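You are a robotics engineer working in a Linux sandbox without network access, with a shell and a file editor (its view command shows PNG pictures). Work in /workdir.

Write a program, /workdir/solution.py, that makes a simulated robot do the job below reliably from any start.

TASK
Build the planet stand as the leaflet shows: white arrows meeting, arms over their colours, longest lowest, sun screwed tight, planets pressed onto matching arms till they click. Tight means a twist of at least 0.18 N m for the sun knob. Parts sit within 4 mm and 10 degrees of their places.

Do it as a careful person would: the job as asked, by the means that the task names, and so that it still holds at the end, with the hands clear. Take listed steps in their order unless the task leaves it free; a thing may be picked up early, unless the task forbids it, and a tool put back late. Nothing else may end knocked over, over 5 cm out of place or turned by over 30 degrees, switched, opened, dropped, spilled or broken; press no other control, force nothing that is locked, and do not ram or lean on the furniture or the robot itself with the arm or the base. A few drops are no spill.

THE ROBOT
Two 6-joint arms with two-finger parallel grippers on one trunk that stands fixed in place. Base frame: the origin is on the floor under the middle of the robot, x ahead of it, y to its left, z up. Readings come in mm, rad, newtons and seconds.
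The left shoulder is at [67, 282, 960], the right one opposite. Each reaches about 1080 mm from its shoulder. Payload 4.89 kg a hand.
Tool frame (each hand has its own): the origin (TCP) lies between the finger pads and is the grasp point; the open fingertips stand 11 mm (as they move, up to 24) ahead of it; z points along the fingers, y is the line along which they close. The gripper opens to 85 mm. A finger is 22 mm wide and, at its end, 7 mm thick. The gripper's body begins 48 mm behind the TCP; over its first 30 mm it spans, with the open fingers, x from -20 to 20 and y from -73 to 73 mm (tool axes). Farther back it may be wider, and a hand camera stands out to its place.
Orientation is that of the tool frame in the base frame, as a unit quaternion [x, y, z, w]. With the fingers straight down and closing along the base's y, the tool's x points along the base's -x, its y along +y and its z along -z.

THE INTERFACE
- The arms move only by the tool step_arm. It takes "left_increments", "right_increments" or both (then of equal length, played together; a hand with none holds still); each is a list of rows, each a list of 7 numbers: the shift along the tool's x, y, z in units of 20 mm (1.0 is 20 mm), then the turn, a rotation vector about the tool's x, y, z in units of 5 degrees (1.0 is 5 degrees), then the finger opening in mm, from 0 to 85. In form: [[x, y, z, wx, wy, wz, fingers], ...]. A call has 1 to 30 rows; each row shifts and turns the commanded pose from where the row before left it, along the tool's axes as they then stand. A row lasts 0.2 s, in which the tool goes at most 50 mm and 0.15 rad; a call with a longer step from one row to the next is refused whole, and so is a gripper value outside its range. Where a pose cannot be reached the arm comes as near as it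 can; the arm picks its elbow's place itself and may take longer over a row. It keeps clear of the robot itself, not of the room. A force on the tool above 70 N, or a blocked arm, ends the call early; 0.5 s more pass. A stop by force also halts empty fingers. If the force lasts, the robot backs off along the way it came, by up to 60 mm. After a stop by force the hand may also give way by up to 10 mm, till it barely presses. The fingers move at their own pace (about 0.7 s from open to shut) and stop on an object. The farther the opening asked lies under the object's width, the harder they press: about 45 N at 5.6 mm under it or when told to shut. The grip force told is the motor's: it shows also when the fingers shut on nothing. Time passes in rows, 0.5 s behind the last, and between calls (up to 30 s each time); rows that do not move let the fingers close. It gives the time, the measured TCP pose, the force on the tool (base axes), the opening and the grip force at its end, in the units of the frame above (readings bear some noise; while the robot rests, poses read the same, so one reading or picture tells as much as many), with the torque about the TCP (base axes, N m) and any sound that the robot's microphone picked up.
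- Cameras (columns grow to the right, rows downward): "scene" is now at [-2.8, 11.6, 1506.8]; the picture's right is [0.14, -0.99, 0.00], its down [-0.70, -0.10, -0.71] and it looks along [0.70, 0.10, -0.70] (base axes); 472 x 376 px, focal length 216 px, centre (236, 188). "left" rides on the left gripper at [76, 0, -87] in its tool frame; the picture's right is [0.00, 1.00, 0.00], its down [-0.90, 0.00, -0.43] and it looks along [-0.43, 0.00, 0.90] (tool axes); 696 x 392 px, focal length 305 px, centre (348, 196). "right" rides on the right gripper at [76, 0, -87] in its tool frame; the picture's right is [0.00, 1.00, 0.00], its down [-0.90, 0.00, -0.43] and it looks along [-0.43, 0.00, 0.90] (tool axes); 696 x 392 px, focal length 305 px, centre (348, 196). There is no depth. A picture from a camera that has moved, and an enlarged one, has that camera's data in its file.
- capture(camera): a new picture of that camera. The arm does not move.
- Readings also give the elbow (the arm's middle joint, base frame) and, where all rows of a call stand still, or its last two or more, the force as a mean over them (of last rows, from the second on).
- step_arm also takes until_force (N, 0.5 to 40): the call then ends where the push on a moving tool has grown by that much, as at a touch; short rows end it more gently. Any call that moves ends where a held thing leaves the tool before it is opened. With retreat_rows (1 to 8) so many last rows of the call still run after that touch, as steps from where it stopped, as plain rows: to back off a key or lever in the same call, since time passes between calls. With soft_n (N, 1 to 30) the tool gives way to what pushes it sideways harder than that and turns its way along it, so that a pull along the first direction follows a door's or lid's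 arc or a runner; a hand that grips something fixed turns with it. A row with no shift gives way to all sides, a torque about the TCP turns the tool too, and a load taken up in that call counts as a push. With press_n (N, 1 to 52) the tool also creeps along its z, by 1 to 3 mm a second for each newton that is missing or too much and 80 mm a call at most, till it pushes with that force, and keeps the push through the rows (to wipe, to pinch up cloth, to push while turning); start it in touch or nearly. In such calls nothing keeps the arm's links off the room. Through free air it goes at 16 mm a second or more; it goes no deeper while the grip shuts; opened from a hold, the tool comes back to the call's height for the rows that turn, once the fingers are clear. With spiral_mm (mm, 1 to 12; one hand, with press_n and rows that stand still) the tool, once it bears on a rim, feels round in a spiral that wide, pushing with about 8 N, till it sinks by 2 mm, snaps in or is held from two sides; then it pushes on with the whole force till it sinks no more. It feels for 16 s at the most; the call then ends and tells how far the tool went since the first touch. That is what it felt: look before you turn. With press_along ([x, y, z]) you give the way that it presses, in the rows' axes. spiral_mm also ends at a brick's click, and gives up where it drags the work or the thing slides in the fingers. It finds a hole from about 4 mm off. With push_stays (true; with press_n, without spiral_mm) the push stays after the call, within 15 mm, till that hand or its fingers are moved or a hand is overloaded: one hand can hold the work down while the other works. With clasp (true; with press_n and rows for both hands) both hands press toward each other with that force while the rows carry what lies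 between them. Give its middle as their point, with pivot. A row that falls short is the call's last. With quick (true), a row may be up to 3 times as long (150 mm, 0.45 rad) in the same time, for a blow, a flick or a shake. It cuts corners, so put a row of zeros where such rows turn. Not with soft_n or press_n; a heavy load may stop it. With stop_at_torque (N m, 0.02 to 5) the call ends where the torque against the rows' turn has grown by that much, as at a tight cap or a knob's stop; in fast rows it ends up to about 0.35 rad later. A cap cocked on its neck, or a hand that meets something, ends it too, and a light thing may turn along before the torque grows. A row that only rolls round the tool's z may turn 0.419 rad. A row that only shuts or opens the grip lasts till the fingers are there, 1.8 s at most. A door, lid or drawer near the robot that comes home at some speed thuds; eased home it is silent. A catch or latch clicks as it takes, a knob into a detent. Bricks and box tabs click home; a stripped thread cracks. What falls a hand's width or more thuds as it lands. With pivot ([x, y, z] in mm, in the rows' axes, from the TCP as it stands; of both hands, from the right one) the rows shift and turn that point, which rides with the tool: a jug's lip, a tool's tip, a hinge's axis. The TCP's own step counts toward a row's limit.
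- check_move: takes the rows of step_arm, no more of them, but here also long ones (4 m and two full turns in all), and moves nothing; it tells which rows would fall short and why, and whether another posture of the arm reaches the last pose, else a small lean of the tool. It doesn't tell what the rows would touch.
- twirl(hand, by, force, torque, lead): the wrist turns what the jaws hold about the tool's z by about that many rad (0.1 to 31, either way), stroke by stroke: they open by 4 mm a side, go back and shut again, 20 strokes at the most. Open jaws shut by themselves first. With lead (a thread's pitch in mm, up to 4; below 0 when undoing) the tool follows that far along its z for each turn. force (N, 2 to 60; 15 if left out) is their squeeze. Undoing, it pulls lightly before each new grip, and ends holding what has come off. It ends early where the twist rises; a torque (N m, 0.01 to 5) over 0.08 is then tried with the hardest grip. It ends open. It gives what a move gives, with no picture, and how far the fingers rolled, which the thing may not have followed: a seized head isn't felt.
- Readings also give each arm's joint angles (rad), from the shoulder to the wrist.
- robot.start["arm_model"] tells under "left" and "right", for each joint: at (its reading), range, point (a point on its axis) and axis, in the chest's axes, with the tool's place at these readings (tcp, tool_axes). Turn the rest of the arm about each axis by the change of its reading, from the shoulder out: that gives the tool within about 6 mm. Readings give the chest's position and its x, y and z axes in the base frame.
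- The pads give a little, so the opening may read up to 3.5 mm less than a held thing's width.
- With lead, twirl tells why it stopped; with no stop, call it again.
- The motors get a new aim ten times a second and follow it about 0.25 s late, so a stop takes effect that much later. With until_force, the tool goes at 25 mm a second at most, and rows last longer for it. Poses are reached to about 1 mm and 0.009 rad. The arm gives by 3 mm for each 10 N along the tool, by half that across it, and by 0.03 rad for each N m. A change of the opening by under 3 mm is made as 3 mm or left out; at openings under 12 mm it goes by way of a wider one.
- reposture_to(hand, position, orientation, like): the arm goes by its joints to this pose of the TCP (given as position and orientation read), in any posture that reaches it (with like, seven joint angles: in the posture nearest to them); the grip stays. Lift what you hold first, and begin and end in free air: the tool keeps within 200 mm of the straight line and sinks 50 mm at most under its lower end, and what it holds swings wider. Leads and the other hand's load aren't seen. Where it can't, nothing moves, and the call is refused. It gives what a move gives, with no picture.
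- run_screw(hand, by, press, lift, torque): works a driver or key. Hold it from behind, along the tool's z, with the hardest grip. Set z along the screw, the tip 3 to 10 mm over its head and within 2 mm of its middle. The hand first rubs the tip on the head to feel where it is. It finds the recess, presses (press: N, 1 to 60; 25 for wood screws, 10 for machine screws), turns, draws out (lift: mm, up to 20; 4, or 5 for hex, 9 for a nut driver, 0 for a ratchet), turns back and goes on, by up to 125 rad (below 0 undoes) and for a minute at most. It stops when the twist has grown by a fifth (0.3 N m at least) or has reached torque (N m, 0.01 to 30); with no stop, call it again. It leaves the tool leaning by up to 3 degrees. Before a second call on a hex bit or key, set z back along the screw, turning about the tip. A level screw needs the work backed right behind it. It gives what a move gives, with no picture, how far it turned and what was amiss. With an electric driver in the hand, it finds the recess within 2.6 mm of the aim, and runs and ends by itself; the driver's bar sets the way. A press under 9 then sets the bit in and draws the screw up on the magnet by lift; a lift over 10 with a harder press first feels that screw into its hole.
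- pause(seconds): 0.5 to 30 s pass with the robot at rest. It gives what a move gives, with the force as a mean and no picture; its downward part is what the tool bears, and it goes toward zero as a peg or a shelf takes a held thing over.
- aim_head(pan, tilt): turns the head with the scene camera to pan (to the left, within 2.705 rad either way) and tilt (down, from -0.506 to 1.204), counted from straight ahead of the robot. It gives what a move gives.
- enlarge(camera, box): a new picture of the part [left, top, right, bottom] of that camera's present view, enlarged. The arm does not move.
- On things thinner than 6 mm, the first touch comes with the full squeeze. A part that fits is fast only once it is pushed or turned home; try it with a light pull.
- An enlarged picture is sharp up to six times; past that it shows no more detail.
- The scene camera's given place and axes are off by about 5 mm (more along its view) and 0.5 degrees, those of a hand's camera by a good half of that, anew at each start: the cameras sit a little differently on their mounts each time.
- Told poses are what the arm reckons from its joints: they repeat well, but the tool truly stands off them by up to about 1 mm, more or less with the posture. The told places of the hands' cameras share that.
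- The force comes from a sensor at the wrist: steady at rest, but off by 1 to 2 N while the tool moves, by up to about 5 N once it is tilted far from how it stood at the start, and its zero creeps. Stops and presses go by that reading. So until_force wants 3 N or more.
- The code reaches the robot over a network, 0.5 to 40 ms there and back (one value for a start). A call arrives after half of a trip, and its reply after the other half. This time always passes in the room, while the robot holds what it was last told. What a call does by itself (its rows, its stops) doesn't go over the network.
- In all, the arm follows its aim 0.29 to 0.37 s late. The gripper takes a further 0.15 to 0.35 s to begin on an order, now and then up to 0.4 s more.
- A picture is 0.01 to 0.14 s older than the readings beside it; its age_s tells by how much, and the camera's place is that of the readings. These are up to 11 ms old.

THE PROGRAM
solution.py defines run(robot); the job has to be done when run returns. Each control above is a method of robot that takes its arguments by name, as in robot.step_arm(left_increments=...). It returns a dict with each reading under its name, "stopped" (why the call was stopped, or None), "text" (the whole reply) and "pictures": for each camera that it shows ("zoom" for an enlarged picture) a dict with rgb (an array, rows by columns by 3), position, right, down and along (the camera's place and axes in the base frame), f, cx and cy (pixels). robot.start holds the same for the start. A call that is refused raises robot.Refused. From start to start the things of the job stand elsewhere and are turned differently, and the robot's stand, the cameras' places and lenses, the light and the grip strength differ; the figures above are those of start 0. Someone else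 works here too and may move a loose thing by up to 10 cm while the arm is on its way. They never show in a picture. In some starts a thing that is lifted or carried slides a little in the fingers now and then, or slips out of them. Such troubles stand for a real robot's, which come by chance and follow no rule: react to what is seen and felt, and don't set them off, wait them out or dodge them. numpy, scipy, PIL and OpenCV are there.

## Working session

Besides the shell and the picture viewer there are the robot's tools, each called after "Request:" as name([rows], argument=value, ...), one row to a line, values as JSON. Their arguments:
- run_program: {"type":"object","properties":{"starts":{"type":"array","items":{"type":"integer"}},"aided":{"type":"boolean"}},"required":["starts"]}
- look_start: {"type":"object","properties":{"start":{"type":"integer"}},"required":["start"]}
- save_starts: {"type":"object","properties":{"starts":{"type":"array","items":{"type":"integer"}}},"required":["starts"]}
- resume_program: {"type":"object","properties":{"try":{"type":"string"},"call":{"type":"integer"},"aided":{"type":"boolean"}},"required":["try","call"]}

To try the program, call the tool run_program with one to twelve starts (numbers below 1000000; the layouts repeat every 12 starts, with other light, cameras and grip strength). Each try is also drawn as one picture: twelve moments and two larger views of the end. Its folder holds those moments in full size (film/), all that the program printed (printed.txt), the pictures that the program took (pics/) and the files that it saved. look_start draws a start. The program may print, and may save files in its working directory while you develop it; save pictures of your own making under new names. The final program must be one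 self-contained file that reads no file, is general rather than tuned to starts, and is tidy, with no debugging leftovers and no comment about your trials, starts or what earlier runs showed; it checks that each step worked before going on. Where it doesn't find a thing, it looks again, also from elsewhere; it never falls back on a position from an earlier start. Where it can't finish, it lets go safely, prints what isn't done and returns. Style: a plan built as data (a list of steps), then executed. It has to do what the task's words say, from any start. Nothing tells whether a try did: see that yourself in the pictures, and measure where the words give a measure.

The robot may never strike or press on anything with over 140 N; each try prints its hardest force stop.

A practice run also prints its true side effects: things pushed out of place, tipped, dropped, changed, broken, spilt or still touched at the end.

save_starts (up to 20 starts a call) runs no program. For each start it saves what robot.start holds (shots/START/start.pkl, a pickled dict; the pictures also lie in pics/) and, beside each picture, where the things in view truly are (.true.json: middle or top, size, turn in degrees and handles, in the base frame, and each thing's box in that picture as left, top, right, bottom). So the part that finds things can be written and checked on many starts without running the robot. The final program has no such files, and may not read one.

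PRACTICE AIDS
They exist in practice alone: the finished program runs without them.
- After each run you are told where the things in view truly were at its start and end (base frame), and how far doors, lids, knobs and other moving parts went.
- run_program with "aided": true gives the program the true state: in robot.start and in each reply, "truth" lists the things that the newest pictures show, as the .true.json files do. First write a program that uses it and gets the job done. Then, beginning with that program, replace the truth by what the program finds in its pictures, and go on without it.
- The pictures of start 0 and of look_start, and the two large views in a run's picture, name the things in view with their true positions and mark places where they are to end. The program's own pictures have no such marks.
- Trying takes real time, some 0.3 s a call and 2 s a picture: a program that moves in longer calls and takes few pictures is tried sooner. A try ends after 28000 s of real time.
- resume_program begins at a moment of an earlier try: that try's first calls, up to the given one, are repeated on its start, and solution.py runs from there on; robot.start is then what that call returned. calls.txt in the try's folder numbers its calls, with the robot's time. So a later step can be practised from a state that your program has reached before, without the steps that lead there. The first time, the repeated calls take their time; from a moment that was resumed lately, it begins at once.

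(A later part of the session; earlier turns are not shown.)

```bash
cd /workdir && cat src/d_fit.py src/e_spot.py src/g_bench.py
```

```text
# --------------------------------------------------------------------------
# Pictures, and fitting a body's edges to them
# --------------------------------------------------------------------------

class View:
    """A picture, the frame of its camera (x right, y down, z along the view) and what blocks its view."""

    def __init__(self, picture, correction=np.eye(4), blockers=()):
        self.blockers = list(blockers)
        axes = np.array([picture["right"], picture["down"], picture["along"]], float).T
        self.told = frame(picture["position"], Rotation.from_matrix(axes).as_matrix())
        self.pose = self.told @ correction
        self.focal = picture["f"]
        self.centre = np.array([picture["cx"], picture["cy"]]) - 0.5
        self.rgb = np.asarray(picture["rgb"], np.float32)
        self.size = np.array(self.rgb.shape[1::-1])
        logs = np.log(cv2.GaussianBlur(self.rgb, (0, 0), 0.8) + 25)
        self.tones = logs @ np.array([[0.33, 1.5, 0], [0.33, -1.5, 1.2], [0.33, 0, -1.2]], np.float32)

    @property
    def eye(self):
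        return self.pose[:3, 3]

    def project(self, points):
        local = carry(inverse(self.pose), points)
        return self.centre + self.focal * local[..., :2] / np.maximum(local[..., 2:], 1e-3)

    def shows(self, pixels, margin=0):
        return np.all((pixels >= margin) & (pixels <= self.size - 1 - margin), axis=-1)

    def on_plane(self, pixels, height):
        """The points at this height that the pixels show."""
        flat = (np.asarray(pixels, float) - self.centre) / self.focal
        rays = np.concatenate([flat, np.ones_like(flat[..., :1])], -1) @ self.pose[:3, :3].T
        return self.eye + rays * (height - self.eye[2]) / np.minimum(rays[..., 2:], -1e-3)

    def pixels_per_mm(self, place):
        return self.focal / np.linalg.norm(place - self.eye)


def sample(image, pixels):
    flat = pixels.astype(np.float32).reshape(len(pixels), -1, 2)
    values = cv2.remap(image, flat[..., 0], flat[..., 1], cv2.INTER_LINEAR, borderMode=cv2.BORDER_REPLICATE)
    return values.reshape(pixels.shape[:-1] + image.shape[2:])


def hidden(points, eye, bodies):
    """Which points have one of the bodies between them and the eye."""
    rays = points[:, None] + np.geomspace(0.4, 110, 44)[:, None] * unit(eye - points)[:, None]
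    return np.any([body.distance(rays).min(1) < -0.05 for body in bodies], axis=0)


def visible_edges(body, view, others):
    """The body's edge points that a view shows, their pixels and the edges' normals there."""
    eye = carry(inverse(body.pose), view.eye)
    spacing = max(0.8, 7 / view.pixels_per_mm(body.place))
    edges = np.vstack([solid.edges(eye, spacing) for solid in body.solids])
    points = carry(body.pose, edges[:, :3])
    pixels = view.project(points)
    along = view.project(points + 0.1 * edges[:, 3:] @ body.pose[:3, :3].T) - pixels
    keep = view.shows(pixels, 4) & (np.linalg.norm(along, axis=1) > 0.02 * view.pixels_per_mm(body.place))
    keep[keep] = ~hidden(points[keep], view.eye, [body, *others, *view.blockers])
    return points[keep], pixels[keep], unit(along[keep])[:, ::-1] * [1, -1]


def nudged(pose, step):
    """The pose shifted by step[:3] and turned by step[3:], both in its own axes."""
    return pose @ frame(step[:3], turn(step[3:]))


def edge_profiles(body, views, others, span):
    """For each visible edge point: the edge strength across it, and its pixel shift per step of the pose."""
    strengths, slopes = [], []
    offsets = np.arange(-span, span + 1)
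    for view in views:
        points, pixels, normals = visible_edges(body, view, others)
        if len(points) == 0:
            continue
        across = pixels[:, None] + offsets[:, None] * normals[:, None]
        tones = sum(sample(view.tones, across + side * normals[:, None, ::-1] * [1, -1]) for side in (-2, 0, 2)) / 3
        strengths.append(np.linalg.norm(gaussian_filter1d(tones, 0.8, axis=1, order=1, mode="nearest"), axis=2))
        local = carry(inverse(body.pose), points)
        moved = [view.project(carry(nudged(body.pose, 0.01 * step), local)) for step in np.eye(6)]
        slopes.append(np.stack([((new - pixels) * normals).sum(1) / 0.01 for new in moved], 1))
    if not strengths:
        return np.zeros((0, len(offsets))), np.zeros((0, 6))
    return np.vstack(strengths), np.vstack(slopes)


def search_step(strengths, slopes, spread, offset, rng):
    """The step of the pose that puts most edge points on edges; offset is the way already gone."""
    span = strengths.shape[1] // 2
    merit = strengths / (strengths + 0.04)
    merit = merit - 0.7 * gaussian_filter1d(merit, 5, axis=1, mode="nearest")
    rows = np.arange(len(merit))[:, None]
    steps = np.vstack([np.zeros(6), rng.normal(size=(1500, 6)) * spread])
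    for blur in (4.0, 3.0, 2.0, 1.5, 1.0, 0.7, 0.5, 0.5):
        smooth = gaussian_filter1d(merit, blur, axis=1, mode="constant")
        columns = np.clip(np.rint(slopes @ steps.T).astype(int) + span, 0, 2 * span)
        scores = smooth[rows, columns].mean(0) * blur ** 0.5 - 0.002 * (((steps + offset) / spread) ** 2).sum(1)
        best = steps[np.argsort(-scores)[:40]]
        information = slopes.T @ slopes / len(slopes) / (0.45 * blur) ** 2 + np.diag(4 / spread ** 2)
        jitter = rng.normal(size=(40, 20, 6)) @ np.linalg.cholesky(np.linalg.inv(information)).T
        steps = np.vstack([best, (best[:, None] + jitter).reshape(-1, 6)])
    return best[0]


def polish_step(strengths, slopes, spread, offset):
    """A least-squares step toward the nearest edges, and the share of edge points that have one."""
    span = strengths.shape[1] // 2
    rows = np.arange(len(strengths))
    peaks = (strengths[:, 1:-1] >= strengths[:, :-2]) & (strengths[:, 1:-1] >= strengths[:, 2:])
    liking = peaks * strengths[:, 1:-1] * np.exp(-0.5 * (np.arange(1 - span, span) / 1.8) ** 2)
    best = liking.argmax(1) + 1
    before, top, after = (strengths[rows, best + side] for side in (-1, 0, 1))
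    misses = best - span + np.clip(0.5 * (before - after) / np.minimum(before - 2 * top + after, -1e-9), -0.5, 0.5)
    trust = (liking.max(1) > 0) * top ** 2 / (top ** 2 + 0.03 ** 2)
    step = np.zeros(6)
    for _ in range(6):
        weights = trust / (1 + (misses - slopes @ step) ** 2) ** 2 / 4
        step = np.linalg.solve(slopes.T * weights @ slopes + np.diag(1 / spread ** 2),
                               slopes.T @ (weights * misses) - offset / spread ** 2)
    return step, float(np.mean((abs(misses - slopes @ step) < 1.5) & (trust > 0.15)))


def fit(body, views, spread, others=()):
    """Moves the body onto the edges in the views; returns it and the share of its edges found.

    spread holds how far off its pose may be: three shifts and three turns, in the body's axes.
    """
    spread = np.maximum(np.array(spread, float), 1e-3)
    rng = np.random.default_rng(0)
    offset, share = np.zeros(6), 0.0
    for search in (1.0, 0.4, None, None, None):
        strengths, slopes = edge_profiles(body, views, others, 60 if search else 6)
        if len(slopes) < 15:
            return body, 0.0
        if search:
            some = rng.permutation(len(slopes))[:400]
            step = search_step(strengths[some], slopes[some], spread * search, offset * search ** 2, rng)
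        else:
            step, share = polish_step(strengths, slopes, spread, offset)
        body, offset = body.at(nudged(body.pose, step)), offset + step
    return body, share


def fit_widening(body, views, spreads, others):
    """Fits with ever wider spreads; a small change has the benefit of the doubt."""
    best, least = (body, 0.0), 0.0
    for spread in spreads:
        if least < 0.9:
            found = fit(body, views, spread, others)
            if found[1] > least:
                best, least = found, found[1] + 0.08
    return best


# --------------------------------------------------------------------------
# Spotting parts by their colours
# --------------------------------------------------------------------------

SHADES = {"marble": ("marble", "grey", "navy", "white"),
          "navy": ("marble", "grey", "navy", "white", "blue"),
          "white": ("white", "bright grey"),
          "grey": ("grey", "bright grey"),
          "blue": ("blue", "bright blue")}
TRAY_COLOUR = np.array([164.0, 125.0, 85.0])


def hues(rgb):
    """How warm and how yellow the colours are."""
    return -np.diff(np.log(np.moveaxis(rgb, -1, 0)), axis=0)


def balance(view, tray):
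    """The gains that give the tray its usual colour in this view, if enough of it shows."""
    pixels = view.project(carry(tray.pose, grid(span(-400, 400, 16), span(-150, 150, 15), 0)))
    shown = sample(view.rgb, pixels[None])[0][view.shows(pixels)] + 6
    wooden = shown[np.all(abs(hues(shown).T - hues(TRAY_COLOUR)) < 0.2, axis=1)]
    return TRAY_COLOUR / np.median(wooden, 0) if len(wooden) > 30 else 1.0


class Colours:
    """Which pixels of a view show which colour, less those that known things explain."""

    def __init__(self, view, known=(), tray=None):
        self.view = view
        smooth = cv2.GaussianBlur(view.rgb, (0, 0), 0.6) + 6
        balanced = smooth * (1.0 if tray is None else balance(view, tray))
        (warm, yellow), green, blue = hues(balanced), balanced[..., 1], balanced[..., 2]
        neutral = (abs(warm - 0.06) < 0.15) & (yellow < 0.21)
        self.masks = {
            "brass": (yellow - warm > 0.3) & (warm > 0) & (warm < 0.54) & (yellow > 0.45) | (smooth[..., 1] > 240),
            "orange": (warm > 0.53) & (warm < 1) & (yellow > 0.64),
            "red": (warm > 0.75) & (yellow < 0.65) | (warm > 0.4) & (yellow < 0.4 * warm),
            "green": (warm < -0.15) & (yellow > 0.1),
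            "blue": (yellow < -0.33) & (warm < -0.04) & (blue > 60),
            "grey": neutral & (yellow > -0.15) & (green > 45),
            "marble": neutral & (green < 140),
            "navy": (yellow < 0.1) & (green < 75),
            "white": (warm < 0.2) & (yellow < 0.3) & (green > 115),
            "wood": (warm > 0.2) & (yellow > 0.2)}
        self.masks["dark"] = self.masks["marble"] | self.masks["navy"]
        self.masks["bright grey"] = self.masks["grey"] & (green > 88)
        self.masks["bright blue"] = self.masks["blue"] & (blue > 90)
        for body in (*known, *view.blockers):
            self.erase(body)

    def erase(self, body, margin=3.0):
        for solid in body.solids:
            points = carry(body.pose, solid.skin)
            points = points[carry(inverse(self.view.pose), points)[:, 2] > 10]
            if solid.colour not in (None, "wood") and len(points):
                outline = cv2.convexHull(np.clip(self.view.project(points), -9999, 9999).round().astype(np.int32))
                covered = cv2.fillConvexPoly(np.zeros(self.view.rgb.shape[:2], np.uint8), outline, 1)
                width = int(np.clip(2 * margin * self.view.pixels_per_mm(points.mean(0)), 1, 40))
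                cv2.polylines(covered, [outline], True, 1, width)
                for colour in SHADES.get(solid.colour, [solid.colour] if solid.colour in self.masks else self.masks):
                    self.masks[colour] &= covered == 0

    def share(self, colour, points):
        """The share of the points (along the last axis) that show the colour."""
        pixels = self.view.project(points)
        columns, rows = np.moveaxis(np.clip(pixels.round(), 0, self.view.size - 1).astype(int), -1, 0)
        shown = self.masks[colour.removeprefix("not ")][rows, columns] & self.view.shows(pixels)
        return (shown != colour.startswith("not ")).mean(-1)

    def likeness(self, marks, places, yaw):
        shares = [self.share(colour, places[..., None, :] + points @ turn(yaw * UP).T) for colour, points in marks]
        return np.exp(np.mean(np.log(np.maximum(shares, 0.05)), axis=0))

    def match(self, marks, places, yaws):
        """The level pose at which the marks fit best, or None."""
        colour, points = marks[0]
        places = places[self.share(colour, places[:, None] + points[::len(points) // 8]) > 0.45]
        places = places[self.share(colour, places[:, None] + points) > 0.55]
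        if len(places) == 0:
            return None
        scores = np.array([self.likeness(marks, places, yaw) for yaw in yaws])
        best_yaw, best_place = np.unravel_index(scores.argmax(), scores.shape)
        if scores.max() < 0.7:
            return None
        alike = (scores[best_yaw] > scores.max() - 0.03) & (np.linalg.norm(places - places[best_place], axis=1) < 8)
        return level(places[alike].mean(0), yaws[best_yaw])

    def spot(self, part, places):
        """The part, level, at the best of the places for its origin, or None."""
        for marks in part.looks:
            pose = self.match(marks, places, span(0, 357, 3) if part.keyed else [0.0])
            if pose is not None:
                return part.at(pose)
        return None


# --------------------------------------------------------------------------
# What stands on the table
# --------------------------------------------------------------------------

USUAL_TABLE_HEIGHT = 750.0


def survey_picture(robot, correction, blockers):
    """The middle of the scene camera's view, put together from enlarged pictures."""
    size = SCENE_PICTURE // 4
    corners = [[SCENE_PICTURE // 2 + size * (column, row) - (3 * size[0] // 2, size[1]) for column in range(3)]
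               for row in range(2)]
    tiles = [[robot.enlarge(camera="scene", box=[int(edge) for edge in (*corner, *(corner + size))])["pictures"]["zoom"]
              for corner in row] for row in corners]
    return View({**tiles[0][0], "rgb": np.vstack([np.hstack([tile["rgb"] for tile in row]) for row in tiles])},
                correction, blockers)


class Bench:
    """The fixed things and the parts.

    Parts are built (in place), loose (lying about) or perched (on their post or peg, but not yet home).
    Phantoms are places where a part seemed to lie, but did not.
    """

    def __init__(self):
        self.base = self.tray = self.table = None
        self.room, self.built, self.loose, self.perched, self.phantoms = [], [], [], [], []

    @property
    def post(self):
        return POST.at(self.base.pose)

    @property
    def floor(self):
        """The height of the tray's top."""
        return self.tray.place[2]

    def supports(self):
        return [self.table, self.tray, self.base]

    def stand(self):
        """The post and all that is on it."""
        return [self.post, *self.built, *self.perched]

    def obstacles(self, without=None):
        bodies = (*self.supports(), PINS.at(self.tray.pose), *self.stand(), *self.room, *self.loose)
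        return [body for body in bodies if body is not without]

    def update(self, old, new):
        self.loose = [part for part in self.loose if old is None or (part.place != old.place).any()]
        self.loose += [new] if new is not None else []

    def move_base(self, base):
        if self.built:
            base = base.at(raised(base.pose, self.base.place[2] - base.place[2]))
        change = base.pose @ inverse(self.base.pose)
        self.base = base
        self.built, self.perched = ([part.at(change @ part.pose) for part in parts]
                                    for parts in (self.built, self.perched))

    def find_fixtures(self, view, base):
        """Places the tray, the table, the leaflet and any wall beside the table, given the base in that view."""
        tray = make_tray().at(level(base.place + (-40, 0, -BASE_HEIGHT), 90))
        self.tray = fit(tray, [view], (10, 10, 0, 0, 0, 2), [base])[0]
        middle, top = self.tray.place, self.floor - TRAY_HEIGHT
        self.table = Body("table", [block("wood", (middle[0] - 290, 1600), (-900, 900), (top - 200, top))])
        colours = Colours(view, [base, POST.at(base.pose)], self.tray)
        leaflet = colours.spot(make_leaflet(), grid(middle[0] + span(160, 330, 5), middle[1] + span(-250, 250, 8), top))
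        self.room = [leaflet] if leaflet is not None else []
        for side in (-1, 1):
            ys = middle[1] + side * span(450, 800, 5)
            lines = grid(span(750, 1100, 25), ys, top).reshape(len(ys), -1, 3)
            bare = (colours.share("wood", lines) < 0.4) & view.shows(view.project(lines)).all(1)
            if bare.sum() > 12:
                edge = ys[np.convolve(bare, np.ones(5), "valid").argmax()]
                self.room.append(Body("wall", [block("wood", (-200, 1600), (edge, edge + side * 1800), (0, 2000))],
                                      skin=np.array([[0, edge, 0.0]])))

    def ground(self, places):
        """The height of the table, the tray, the base or the dial on it at these places."""
        places = places * (1, 1, 0) + (self.floor - 1) * UP
        on_tray, on_base = self.tray.distance(places) < 0, self.base.distance(places + 12 * UP) < 0
        on_dial = (np.linalg.norm((places - self.base.place)[:, :2], axis=1) < DIAL_RADIUS) & bool(self.built)
        return self.floor + np.select([on_dial, on_base, on_tray], [BASE_HEIGHT + 3, BASE_HEIGHT, 0], -TRAY_HEIGHT)

    def levels(self, part):
        """The heights of what a roughly placed part may lie on."""
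        return np.unique(self.ground(np.vstack([part.points(), part.place + around(part.width / 2 + 6)])))

    def lying_places(self, part, middle, reach):
        """Where the part's origin would be if it lay round there."""
        places = grid(middle[0] + span(-reach[0], reach[0], 2.5), middle[1] + span(-reach[1], reach[1], 2.5), 0.0)
        return places + np.outer(self.ground(places) + (part.width / 2 if part.knob else part.depth), UP)

    def colours(self, view):
        return Colours(view, [self.base, *self.stand(), *self.room], self.tray)

    def spot_parts(self, view, parts, known=(), middle=None, reach=(300, 590)):
        """Those of the parts that the view shows lying about, or within reach of a middle, roughly placed."""
        colours, found = self.colours(view), []
        middle = self.tray.place + (70, 0, 0) if middle is None else middle
        for part in known:
            colours.erase(part)
        for part in sorted(parts, key=size_rank):
            places = self.lying_places(part, middle, reach)
            for phantom in self.phantoms:
                if phantom.name == part.name:
                    places = places[np.linalg.norm(places - phantom.place, axis=1) > 25]
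            part = colours.spot(part, places[view.shows(view.project(places))])
            if part is not None:
                colours.erase(part)
                found.append(part)
        return found

    def look_round(self, view, part):
        """Corrects the tray and the part's neighbours by a close view; returns the part as spotted, or None."""
        self.tray = fit(self.tray, [view], (2, 2, 0, 0, 0, 0.3), [self.base])[0]
        colours, result = self.colours(view), None
        for other in sorted(self.loose, key=size_rank):
            distance = other.distance(part.place[None])[0]
            seen = colours.spot(other, self.lying_places(other, other.place, (20, 20))) if distance < 130 else None
            if other is part:
                result = seen
            elif seen is not None:
                self.update(other, fit_lying(seen, view, self.levels(seen))[0] if distance < 60 else seen)
            if other is not part or seen is not None:
                colours.erase(seen or other)
        return result or colours.spot(part, self.lying_places(part, part.place, (110, 110)))


POST, PINS = make_post(), make_pins()


def size_rank(part):
    """Sorts large parts first, since small ones can be mistaken for bits of them."""
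    return not part.keyed, -part.width


def fit_stand(base, views, spread, others=()):
    """Fits the base together with its post."""
    stand, share = fit(Body("stand", base.solids + POST.solids, base.pose), views, spread, others)
    return base.at(stand.pose), share


def arrow_contrast(base, view):
    """How much brighter than the marble round it the view shows the base's arrow."""
    pointer = base.solids[1]
    inside, outside = (sample(view.tones, view.project(carry(base.pose, points))[None])[0, :, 0]
                       for points in (pointer.inside, pointer.outside))
    return inside.min() - outside.mean()


def spot_base(view, middle, reach, tray=None):
    """The base where a view shows it within reach of the middle, turned to its arrow; or None."""
    places = grid(middle[0] + span(-reach[0], reach[0], 4), middle[1] + span(-reach[1], reach[1], 4), middle[2])
    base = Colours(view, tray=tray).spot(make_base(), places[view.shows(view.project(places))])
    if base is None:
        return None
    marble = fit(Body("marble", base.solids[:1], base.pose), [view], (9, 9, 9, 0, 0, 0))[0]
    return max((base.at(level(marble.place, yaw)) for yaw in range(360)), key=lambda base: arrow_contrast(base, view))


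def collar_evidence(knob, colours):
    """The share of the collar that stands out against the ball and shows brass, less the share that does not."""
    ball, collar = knob.solids
    points = carry(knob.pose, collar.skin * (0.8, 0.8, 1))
    rays = unit(points - colours.view.eye)
    beside = np.linalg.norm(np.cross(points - knob.place, rays), axis=1) > ball.radius + 1
    in_front = np.sum((points - knob.place) * rays, axis=1) < -0.4 * ball.radius
    shown = beside | in_front & (ball.colour != collar.colour)
    return shown.mean() * (2 * colours.share("brass", points[shown]) - 1) if shown.any() else 0.0


def likeliest(fits, view, others):
    """Of the fits (part, share of edges found, share that is doubted), the one that explains most of the view."""
    colours = Colours(view, others)

    def merit(found):
        seen, share, doubt = found
        evidence = collar_evidence(seen, colours) if seen.knob else 0
        return (share - doubt + evidence / 2) * len(visible_edges(seen, view, others)[0])

    return max(fits, key=merit)[:2]


def fit_lying(part, view, levels, others=()):
    """Fits a roughly placed part, trying each way that it may lie; lying flat has the benefit of the doubt."""
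    def guesses(*tilts):
        ways = [turn(part.keyed * bearing(part.pose[:3, 0]) * UP) @ turn(tilt) for tilt in (0 * UP, *tilts)]
        return [part.at(frame(view.on_plane(view.project(part.place), height - (part.skin @ axes[2]).min()), axes))
                for axes in ways for height in levels]

    fits = [] if part.knob else [(*fit(guess, [view], (3, 3, 0.15, 0.1, 0.1, 2 * part.keyed), others), 0.3)
                                 for guess in guesses()]
    if all(share < 0.85 for _, share, _ in fits):
        spread = (3, 3, 4, 6, 5, 4) if part.keyed else (2.5, 2.5, 2.5, 12, 12, 0)
        fits += [(*fit(guess, [view], spread, others), 0.4) for guess in guesses(*part.tilts)]
    return likeliest(fits, view, others)


def fit_rolled(part, share, view, others):
    """Tries whether a knob that fits poorly has rolled, so that its collar points another way in the view."""
    if not part.knob or part.leeway or not 0.35 < share < 0.75:
        return part, share
    guesses = [part.at(turned(part.pose, angle * unit(part.place - view.eye))) for angle in (-60, -40, -20, 20, 40, 60)]
    fits = [(*fit(guess, [view], (1, 1, 1, 7, 7, 0), others), 0.5) for guess in guesses]
    return likeliest([(part, share, 0.4), *(found for found in fits if found[1] > share)], view, others)
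```

```bash
cd /workdir && grep -E "line_up|====|stroke [0-9]" runs/043_start95/log.txt | grep -E "fit|====|stroke" | cut -c1-200; sed -n 756,790p runs/043_start95/log.txt | cut -c1-220
```

```text
==== step 0 dial call 26 time 20.9
   fit21 line_up post q=0.84 at [860.76 133.93 774.96] d [0.3  0.08 2.11] rot [-0. -0. -0.] tilt 0.0 yaw 90.0
==== step 1 blue arm call 54 time 82.7
   fit27 line_up post q=0.62 at [860.54 133.62 772.75] d [ 0.09 -0.23 -0.11] rot [-0. -0. -0.] tilt 0.0 yaw 90.0
==== step 2 spacer call 97 time 132.7
   fit36 line_up post q=0.76 at [860.53 135.52 772.75] d [ 0.07  1.67 -0.11] rot [-0.  0.  0.] tilt 0.0 yaw 90.0
==== step 3 orange arm call 123 time 185.0
   fit42 line_up post q=0.86 at [860.52 134.05 772.88] d [0.07 0.21 0.03] rot [-0. -0.  0.] tilt 0.0 yaw 90.0
==== step 4 spacer call 155 time 233.6
   fit49 line_up post q=0.77 at [859.9  134.91 773.  ] d [-0.55  1.07  0.14] rot [ 0.  0. -0.] tilt 0.0 yaw 90.0
==== step 5 red arm call 177 time 271.7
   fit55 line_up post q=0.71 at [860.75 135.81 772.76] d [ 0.3   1.96 -0.09] rot [-0.  0.  0.] tilt 0.0 yaw 90.0
==== step 6 spacer call 222 time 327.3
   fit84 line_up post q=0.79 at [859.99 134.97 773.05] d [-0.68  0.98  0.2 ] rot [ 0.  0. -0.] tilt 0.0 yaw 90.0
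==== step 7 green arm call 276 time 411.3
   fit90 line_up post q=0.76 at [860.78 136.02 772.23] d [ 0.12  2.02 -0.63] rot [0. 0. 0.] tilt 0.0 yaw 90.0
==== step 8 spacer call 331 time 466.4
   fit101 line_up post q=0.84 at [860.55 135.63 772.89] d [-0.12  1.63  0.04] rot [-0. -0.  0.] tilt 0.0 yaw 90.0
==== step 9 grey arm call 361 time 515.1
   fit109 line_up post q=0.59 at [860.35 134.08 773.37] d [-0.32  0.09  0.51] rot [ 0.  0. -0.] tilt 0.0 yaw 90.0
==== step 10 spacer call 391 time 571.0
   fit115 line_up post q=0.63 at [860.62 135.79 772.79] d [-0.04  1.79 -0.07] rot [-0.  0. -0.] tilt 0.0 yaw 90.0
==== step 11 sun call 420 time 613.3
   fit122 line_up post q=0.52 at [862.48 134.04 773.89] d [1.81 0.04 1.03] rot [ 0.  0. -0.] tilt 0.0 yaw 90.0
   stroke 180 sq 4 twist 0.01
   stroke 180 sq 4 twist 0.03
   stroke 180 sq 4 twist 0.04
   stroke 180 sq 4 twist 0.02
   stroke 180 sq 4 twist 0.03
   stroke 180 sq 4 twist 0.02
   stroke 180 sq 4 twist 0.02
   stroke 180 sq 4 twist 0.01
   stroke 180 sq 4 twist 0.02
   stroke 180 sq 4 twist 0.01
   stroke 180 sq 4 twist 0.03
   stroke 180 sq 4 twist 0.05
   stroke 180 sq 4 twist 0.35
   stroke 30 sq 4 twist 0.40
   stroke 14 sq 6 twist 0.59
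==== step 12 orange planet call 561 time 922.7
   fit129 line_up orange arm q=0.58 at [860.01 133.27 811.12] d [-0.65 -0.73  0.26] rot [-0.64 -1.11 -0.68] tilt 1.3 yaw -30.7
==== step 13 green planet call 592 time 989.9
   fit139 line_up green arm q=0.61 at [860.47 133.35 851.35] d [-0.2  -0.65  0.49] rot [ 0.38 -0.66 -0.81] tilt 0.8 yaw 29.2
==== step 14 grey planet call 636 time 1085.9
   fit145 line_up grey arm q=0.67 at [860.25 133.37 871.29] d [-0.41 -0.63  0.43] rot [-0.98 -0.   -0.88] tilt 1.0 yaw -90.9
==== step 15 red planet call 666 time 1141.7
   fit151 line_up red arm q=0.55 at [860.77 134.55 832.34] d [0.11 0.55 1.48] rot [-0.02  0.03  0.25] tilt 0.0 yaw -149.7
==== step 16 blue planet call 696 time 1194.4
   fit157 line_up blue arm q=0.67 at [860.25 133.24 791.92] d [-0.41 -0.76  1.07] rot [ 0.61  0.   -0.76] tilt 0.6 yaw 89.3
==== step 12 orange planet call 732 time 1250.6
==== end 1073 2129.1
==== step 12 orange planet call 732 time 1250.6
   spotted 0 of 1 missing ['orange planet']
   spotted 0 of 1 missing ['orange planet']
745 1258s l travel<go_and_look<search_round n=17  805.2 167.8 962.3 F 1.0 -0.2 -0.1 T 0.03 0.15 0.01 w 41.9 0.0  
746 1258s l settle<travel n=1  803.9 165.8 959.7 F 0.7 -0.2 0.1 T 0.05 0.11 0.02 w 41.9 0.0  
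747 1260s l rest<grip<go_and_look<search_round n=1  803.8 165.8 959.7 F 0.8 -0.3 0.3 T 0.05 0.13 0.02 w 85.1 0.1  
   spotted 1 of 1 missing []
749 1267s l travel<go_and_look<locate n=23  885.5 51.9 961.3 F 1.5 -1.2 -0.7 T 0.14 0.17 0.01 w 85.1 0.0  
   fit159 look_round tray q=0.88 at [821.38 133.41 748.86] d [ 0.58 -0.    0.  ] rot [ 0.   -0.   -0.08] tilt 0.0 yaw 89.9
   fit160 locate orange planet q=0.42 at [995.21 117.03 765.81] d [ 1.91 -1.38  8.95] rot [-0.98  0.39 -0.04] tilt 1.1 yaw -0.0
752 1273s l travel<go_and_look<locate n=6  917.8 -4.6 886.9 F 0.7 0.2 -1.2 T 0.05 0.05 0.03 w 85.1 0.1  
   fit161 look_round tray q=0.88 at [820.57 133.69 748.86] d [-0.81  0.27  0.  ] rot [ 0.   -0.   -0.07] tilt 0.0 yaw 89.8
   fit162 locate orange planet q=0.46 at [959.17 144.73 806.06] d [  3.79 -13.69  16.21] rot [-6.67  2.31 -0.24] tilt 7.1 yaw -0.4
   grasp orange planet inf None None 3.3s
   grasp orange planet inf None None 3.9s
   grasp orange planet 5.07 left (60, -15) 5.6s
755 1301s l travel<close_in<take_hold n=30  849.0 118.5 994.9 F 1.2 -1.4 0.2 T 0.19 0.16 -0.11 w 58.4 0.0  
756 1308s l travel<close_in<take_hold n=30  913.7 187.7 902.1 F 1.9 -2.2 0.1 T 0.2 0.16 -0.22 w 58.4 0.1  
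757 1310s l travel<close_in<take_hold n=7  959.6 191.4 834.5 F 2.0 -2.4 0.1 T 0.18 0.15 -0.25 w 58.4 0.2  
   fit163 close_in orange planet q=0.11 at [956.13 144.32 806.14] d [-3.04 -0.41  0.07] rot [ 0. -0.  0.] tilt 0.0 yaw 0.0
## [758] orange planet: the orange planet has moved
759 1312s l rest<get_clear<recover n=3  959.5 191.3 834.0 F 1.8 -2.5 0.1 T 0.19 0.15 -0.23 w 58.4 0.1  
760 1314s l shift<get_clear n=3 {'until_force': 12} 960.8 191.9 853.4 F 4.4 -1.8 -3.3 T 0.26 0.01 -0.17 w 57.9 0.0 stopped in row 2 (left hand): FORCE 
761 1316s l shift<travel n=3 {'until_force': 8} 961.2 191.8 853.9 F 4.5 -1.3 -4.1 T 0.26 0.02 -0.26 w 57.9 0.0 stopped in row 1 (left hand): FORCE 
## [761] orange planet: no free way for the arm
762 1318s l rest<get_clear<recover n=3  961.1 191.9 853.6 F 5.1 -1.1 -4.1 T 0.23 0.0 -0.28 w 57.9 0.0  
763 1321s l shift<get_clear n=3 {'until_force': 12} 960.0 191.4 887.9 F 2.2 -2.2 -0.3 T 0.18 0.16 -0.26 w 58.4 0.0 stopped in row 3 (left hand): FORCE 
764 1325s l travel<go_and_look<measure_base n=15  827.1 125.0 981.7 F 0.9 -0.6 -0.1 T 0.08 0.13 0.01 w 58.4 0.1  
765 1326s l rest<grip<go_and_look<measure_base n=1  827.1 125.1 980.7 F 0.6 -0.5 -0.6 T 0.07 0.1 -0.01 w 85.1 0.1  
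   fit164 spot_base marble q=0.73 at [863.73 130.35 771.15] d [-2.94 -5.65 -1.7 ] rot [-0. -0. -0.] tilt 0.0 yaw -0.0
   fit165 measure_base base q=0.68 at [863.24 130.33 772.6 ] d [-0.48 -0.02  1.44] rot [-0.   -0.    0.52] tilt 0.0 yaw 87.5
769 1333s l travel<go_and_look<locate n=22  942.9 190.5 940.5 F 1.1 -0.5 -0.5 T 0.07 0.18 0.0 w 85.1 0.0  
   fit166 look_round tray q=0.91 at [820.62 133.96 748.86] d [ 0.05  0.28 -0.  ] rot [ 0.   -0.    0.11] tilt 0.0 yaw 89.9
   fit167 locate orange planet q=0.32 at [960.03 143.33 799.11] d [ 0.86 -1.4  -6.95] rot [ 6.67 -2.31  0.27] tilt 0.0 yaw 0.0
772 1347s l travel<go_and_look<locate n=28  884.5 117.4 1002.6 F 0.8 -0.5 -0.7 T 0.07 0.1 0.03 w 85.1 0.0  
```

```bash
cd /workdir && cat src/f_arm.py
```

```text
# --------------------------------------------------------------------------
# The robot's arms and hands
# --------------------------------------------------------------------------

DOWN = np.diag([-1.0, 1.0, -1.0])
CAMERA_MOUNT = frame((76.3, 0, -87.1), turn([0, -25.47, 0]) @ turn([0, 0, 90]))
HAND_FOCAL, HAND_PICTURE, SCENE_PICTURE = 304.8, np.array([696, 392]), np.array([472, 376])
SHUT, WIDE_OPEN = 0.0, 85.0
IDLE_SQUEEZE = 1.5
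LINK_RADIUS, WRIST_RADIUS = 50.0, 65.0


class Trouble(Exception):
    """A step did not work as it should."""


class NoViewpoint(Trouble):
    """No hand can get to see a place."""


def leaning(azimuth, lean, roll=0.0):
    """Tool axes with the wrist leaning toward the azimuth; without roll the camera is on top."""
    return turn(azimuth * UP) @ turn([0, lean, 0]) @ turn(roll * UP) @ DOWN


def fingertip(opening):
    """How far the fingertips stand ahead of the TCP."""
    return float(np.interp(opening, (12, 28, 35, 50, 70, 85), (24.1, 23.6, 23.0, 20.9, 16.2, 11.0)))


@lru_cache(maxsize=None)
def make_hand(shut, opened):
    """The room that the fingers take between two openings, and the rest of the hand."""
    tip, inner, outer = fingertip(shut), shut / 2, opened / 2
    wide = max(62, outer + 31)
    fingers = [block("hand", (-half, half), (side * near, side * far), (tip - 40, end))
               for side in (-1, 1) for half, near, far, end in ((11, inner, outer + 7, tip),
                                                                (9, inner + 7, outer + 16, tip - 12))]
    palm = [block("hand", (-20, 20), (side * inner, side * wide), (-46, tip - 42)) for side in (-1, 1)]
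    palm += [block("hand", (-20, 20), (-wide, wide), (-95, -45)), disc("hand", 40, -215, -92),
             block("hand", (-55, -20), (-17, 17), (-112, -69)), block("hand", (65, 100), (-21, 21), (-118, -83)),
             block("hand", (30, 72), (-8, 8), (-132, -112))]
    return Body("fingers", fingers), Body("palm", palm)


def make_finger_marks():
    """The edges of the wide open fingers that the hand's camera sees."""
    ends = np.array([[(11, 44.15, -24), (11, 44.15, 5)], [(11, 49.25, -24), (11, 49.25, 5)],
                     [(11, 44.6, -26.3), (11, 48.6, -26.3)], [(9.5, 44.5, 9.9), (9.5, 48.5, 9.9)],
                     [(-11, 42.7, -20), (-11, 42.7, 4)], [(-6, 42.6, 11), (5, 42.6, 11)]])
    return Body("finger marks", [Print(np.vstack([ends, ends * [1, -1, 1]]))])


class Arm:
    """The postures of one arm, with its elbow up."""

    def __init__(self, model, chest):
        points, sideways = np.array(model["point"]), np.array(model["axis"][1])
        self.shoulder = points[0] + chest
        self.offset = (points[6] - points[0]) @ sideways
        self.upper, self.fore = (np.linalg.norm(np.cross(points[end] - points[start], sideways))
                                 for start, end in ((1, 3), (3, 4)))
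        self.wrist, self.flange = abs(np.array(model["axis"][5:]) @ (model["tcp"] - points[5]))

    def posture(self, pose):
        """The angles (pan, then the wrist's pitch, side and roll) and the wrist's two joints."""
        outer = pose[:3, 3] - self.flange * pose[:3, 2]
        away = outer - self.shoulder
        pan = bearing(away) - np.degrees(np.arcsin(np.clip(self.offset / np.hypot(*away[:2]), -1, 1)))
        ahead = heading(pan)
        local = np.array([ahead, (-ahead[1], ahead[0], 0), UP]) @ pose[:3, :3] @ DOWN
        pitch, side, roll = np.arctan2(local[0, 2], local[2, 2]), -np.arcsin(local[1, 2]), np.arctan2(*local[1, :2])
        inner = outer - self.wrist * (np.cos(pitch) * ahead - np.sin(pitch) * UP)
        return np.array([pan, *np.degrees([pitch, side, roll])]), inner, outer

    def strain(self, pose, leeway=0.0):
        """Zero for an easy pose, growing toward the arm's limits, infinite beyond them."""
        (_, pitch, side, roll), inner, _ = self.posture(pose)
        reach = np.sqrt(max(np.sum((inner - self.shoulder) ** 2) - self.offset ** 2, 0))
        spare = self.upper + self.fore - reach
        if max(9 - spare / 2, spare - 600, abs(roll) - 169, abs(side) - 65, pitch - 55, -80 - pitch) > leeway:
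            return np.inf
        return max(1 - spare / 70, 0) ** 2 + max(abs(roll) - 160, 0) / 30 + (side / 65) ** 4

    def links(self, pose):
        """Points that lie a link's radius inside the forearm and the wrist."""
        (pan, *_), inner, outer = self.posture(pose)
        sideways = heading(pan + 90)
        end = inner - self.offset * sideways
        line = end - self.shoulder
        reach = np.linalg.norm(line)
        along = (self.upper ** 2 - self.fore ** 2 + reach ** 2) / (2 * reach)
        elbow = self.shoulder + (along * line + np.sqrt(max(self.upper ** 2 - along ** 2, 0))
                                 * np.cross(line, sideways)) / reach
        joint = end + (WRIST_RADIUS - LINK_RADIUS) * np.array([UP, -UP, heading(pan)])
        return np.vstack([np.linspace(elbow, end, 10), joint, np.linspace(end, inner, 4), np.linspace(inner, outer, 4)])

    def blend(self, start, end, step=30.0):
        """Poses a step apart between two poses, with the wrist's joints turning evenly."""
        first, last = self.posture(start)[0], self.posture(end)[0]
        count = int(max(np.linalg.norm(end[:3, 3] - start[:3, 3]), 4.3 * np.linalg.norm(last - first)) / step) + 1
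        return [frame(place, turn(pan * UP) @ turn([0, pitch, 0]) @ turn([side, 0, 0]) @ turn(roll * UP) @ DOWN)
                for place, (pan, pitch, side, roll)
                in zip(np.linspace(start[:3, 3], end[:3, 3], count + 1)[1:], np.linspace(first, last, count + 1)[1:])]


class Hand:
    """One arm's gripper, camera and force sensor.

    held is the part in it, in the tool's frame, and picked_at where the tool took it;
    zero is what the force sensor reads in free air.
    """

    def __init__(self, robot, side):
        self.robot, self.side = robot, side
        self.arm = Arm(robot.start["arm_model"][side], np.array(robot.start["chest position"]))
        self.reply = robot.start
        self.opening = WIDE_OPEN
        self.correction = np.eye(4)
        self.held = self.picked_at = None
        self.zero = np.zeros(3)
        self.heard = ""

    def reading(self, name):
        return np.array(self.reply[f"{self.side}_{name}"], float)

    @property
    def pose(self):
        return frame(self.reading("position"), Rotation.from_quat(self.reading("orientation")).as_matrix())

    @property
    def width(self):
        return self.reply[f"{self.side}_width"]

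    @property
    def squeeze(self):
        return self.reply[f"{self.side}_grasp_force"]

    @property
    def load(self):
        """The held part where it is now."""
        return self.held.at(self.pose @ self.held.pose)

    def bodies(self):
        """What the hand's own camera sees of the hand."""
        fingers, palm = make_hand(round(self.width), round(self.width))
        return [fingers.at(self.pose), replace(palm, solids=palm.solids[:3], pose=self.pose)]

    def send(self, rows, **options):
        """Plays the rows; tells why they were stopped, if they were."""
        for first in range(0, len(rows), 30):
            played = [[*map(float, row), float(self.opening)] for row in rows[first:first + 30]]
            self.reply = self.robot.step_arm(**{f"{self.side}_increments": played}, **options)
            self.heard += self.reply.get("heard") or ""
            if self.reply["stopped"]:
                break
        return self.reply["stopped"]

    def rest(self, rows=1, **options):
        return self.send([np.zeros(6)] * rows, **options)

    def follow(self, poses, pace=45.0, **options):
        """Goes through the poses, by at most pace mm a row."""
        rows, last = [], self.pose
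        for pose in poses:
            shift, rotation = np.array([pose[:3, 3] - last[:3, 3], turn_between(last, pose)]) @ last[:3, :3]
            count = int(max(np.linalg.norm(shift) / pace, np.linalg.norm(rotation) / 8.3)) + 1
            rows += [np.r_[shift @ turn(rotation * done / count) / 20, rotation / 5] / count for done in range(count)]
            last = pose
        return self.send(rows, **options)

    def move(self, pose, pace=20.0, **options):
        return self.follow([pose], pace, **options)

    def shift(self, shift, pace=20.0, **options):
        return self.move(shifted(self.pose, shift), pace, **options)

    def settle(self, pose, within=0.6):
        """Takes up what is left between the tool and a pose close by."""
        for _ in range(3):
            off = np.linalg.norm(pose[:3, 3] - self.pose[:3, 3])
            if off < within and np.linalg.norm(turn_between(self.pose, pose)) < within:
                return
            self.move(pose)

    def feel(self):
        self.rest(3)
        return self.reading("contact_force")

    def twist(self, axis):
        """The torque reading in N m about an upright axis through a point."""
        moment = np.cross(self.pose[:3, 3] - axis, self.feel()) / 1000
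        return (self.reading("ft_torque") + moment)[2]

    def press(self, force, rows=5, **options):
        """Pushes straight down with this force."""
        return self.rest(rows, press_n=float(max(force + self.zero[2], 1)),
                         press_along=[float(share) for share in -self.pose[2, :3]], **options)

    def grip(self, opening):
        if opening != self.opening:
            self.opening = opening
            self.rest()

    def pinches(self, part):
        return self.squeeze > IDLE_SQUEEZE and -5.5 - part.leeway < self.width - part.width < 3 + part.leeway

    def check_grip(self):
        part = self.held
        if part is not None and not self.pinches(part):
            self.rest(3)
            if not self.pinches(part):
                self.held = None
                raise Trouble(f"the {part.name} is no longer in the fingers")

    def look(self, point=None, size=None):
        """The whole picture, or an enlarged one that is size mm high round a point."""
        if point is None:
            return View(self.robot.capture(camera=self.side)["pictures"][self.side], self.correction, self.bodies())
        local = carry(inverse(self.pose @ CAMERA_MOUNT), point)
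        depth = max(local[2], 30)
        half = HAND_PICTURE / 2 * np.clip(size * HAND_FOCAL / depth / HAND_PICTURE[1], 1 / 6, 0.98)
        middle = np.clip(HAND_PICTURE / 2 + HAND_FOCAL * local[:2] / depth, half, HAND_PICTURE - half)
        box = [int(round(edge)) for edge in (*(middle - half), *(middle + half))]
        return View(self.robot.enlarge(camera=self.side, box=box)["pictures"]["zoom"], self.correction, self.bodies())

    def calibrate(self):
        """Finds from the open fingers how the camera sits on its mount."""
        views = [self.look(carry(self.pose, (0, side * 44, -8)), 45) for side in (-1, 1)]
        for view in views:
            view.blockers = []
        tool = views[0].told @ inverse(CAMERA_MOUNT)
        guesses = [make_finger_marks().at(tool @ frame(offset * UP)) for offset in (0, -5, 5, -10, 10)]
        seen, share = max((fit(guess, views, (2.5, 2.5, 2.5, 0.1, 0.1, 0.1)) for guess in guesses),
                          key=lambda found: found[1])
        if share > 0.6:
            self.correction = inverse(CAMERA_MOUNT) @ inverse(seen.pose) @ tool @ CAMERA_MOUNT
```

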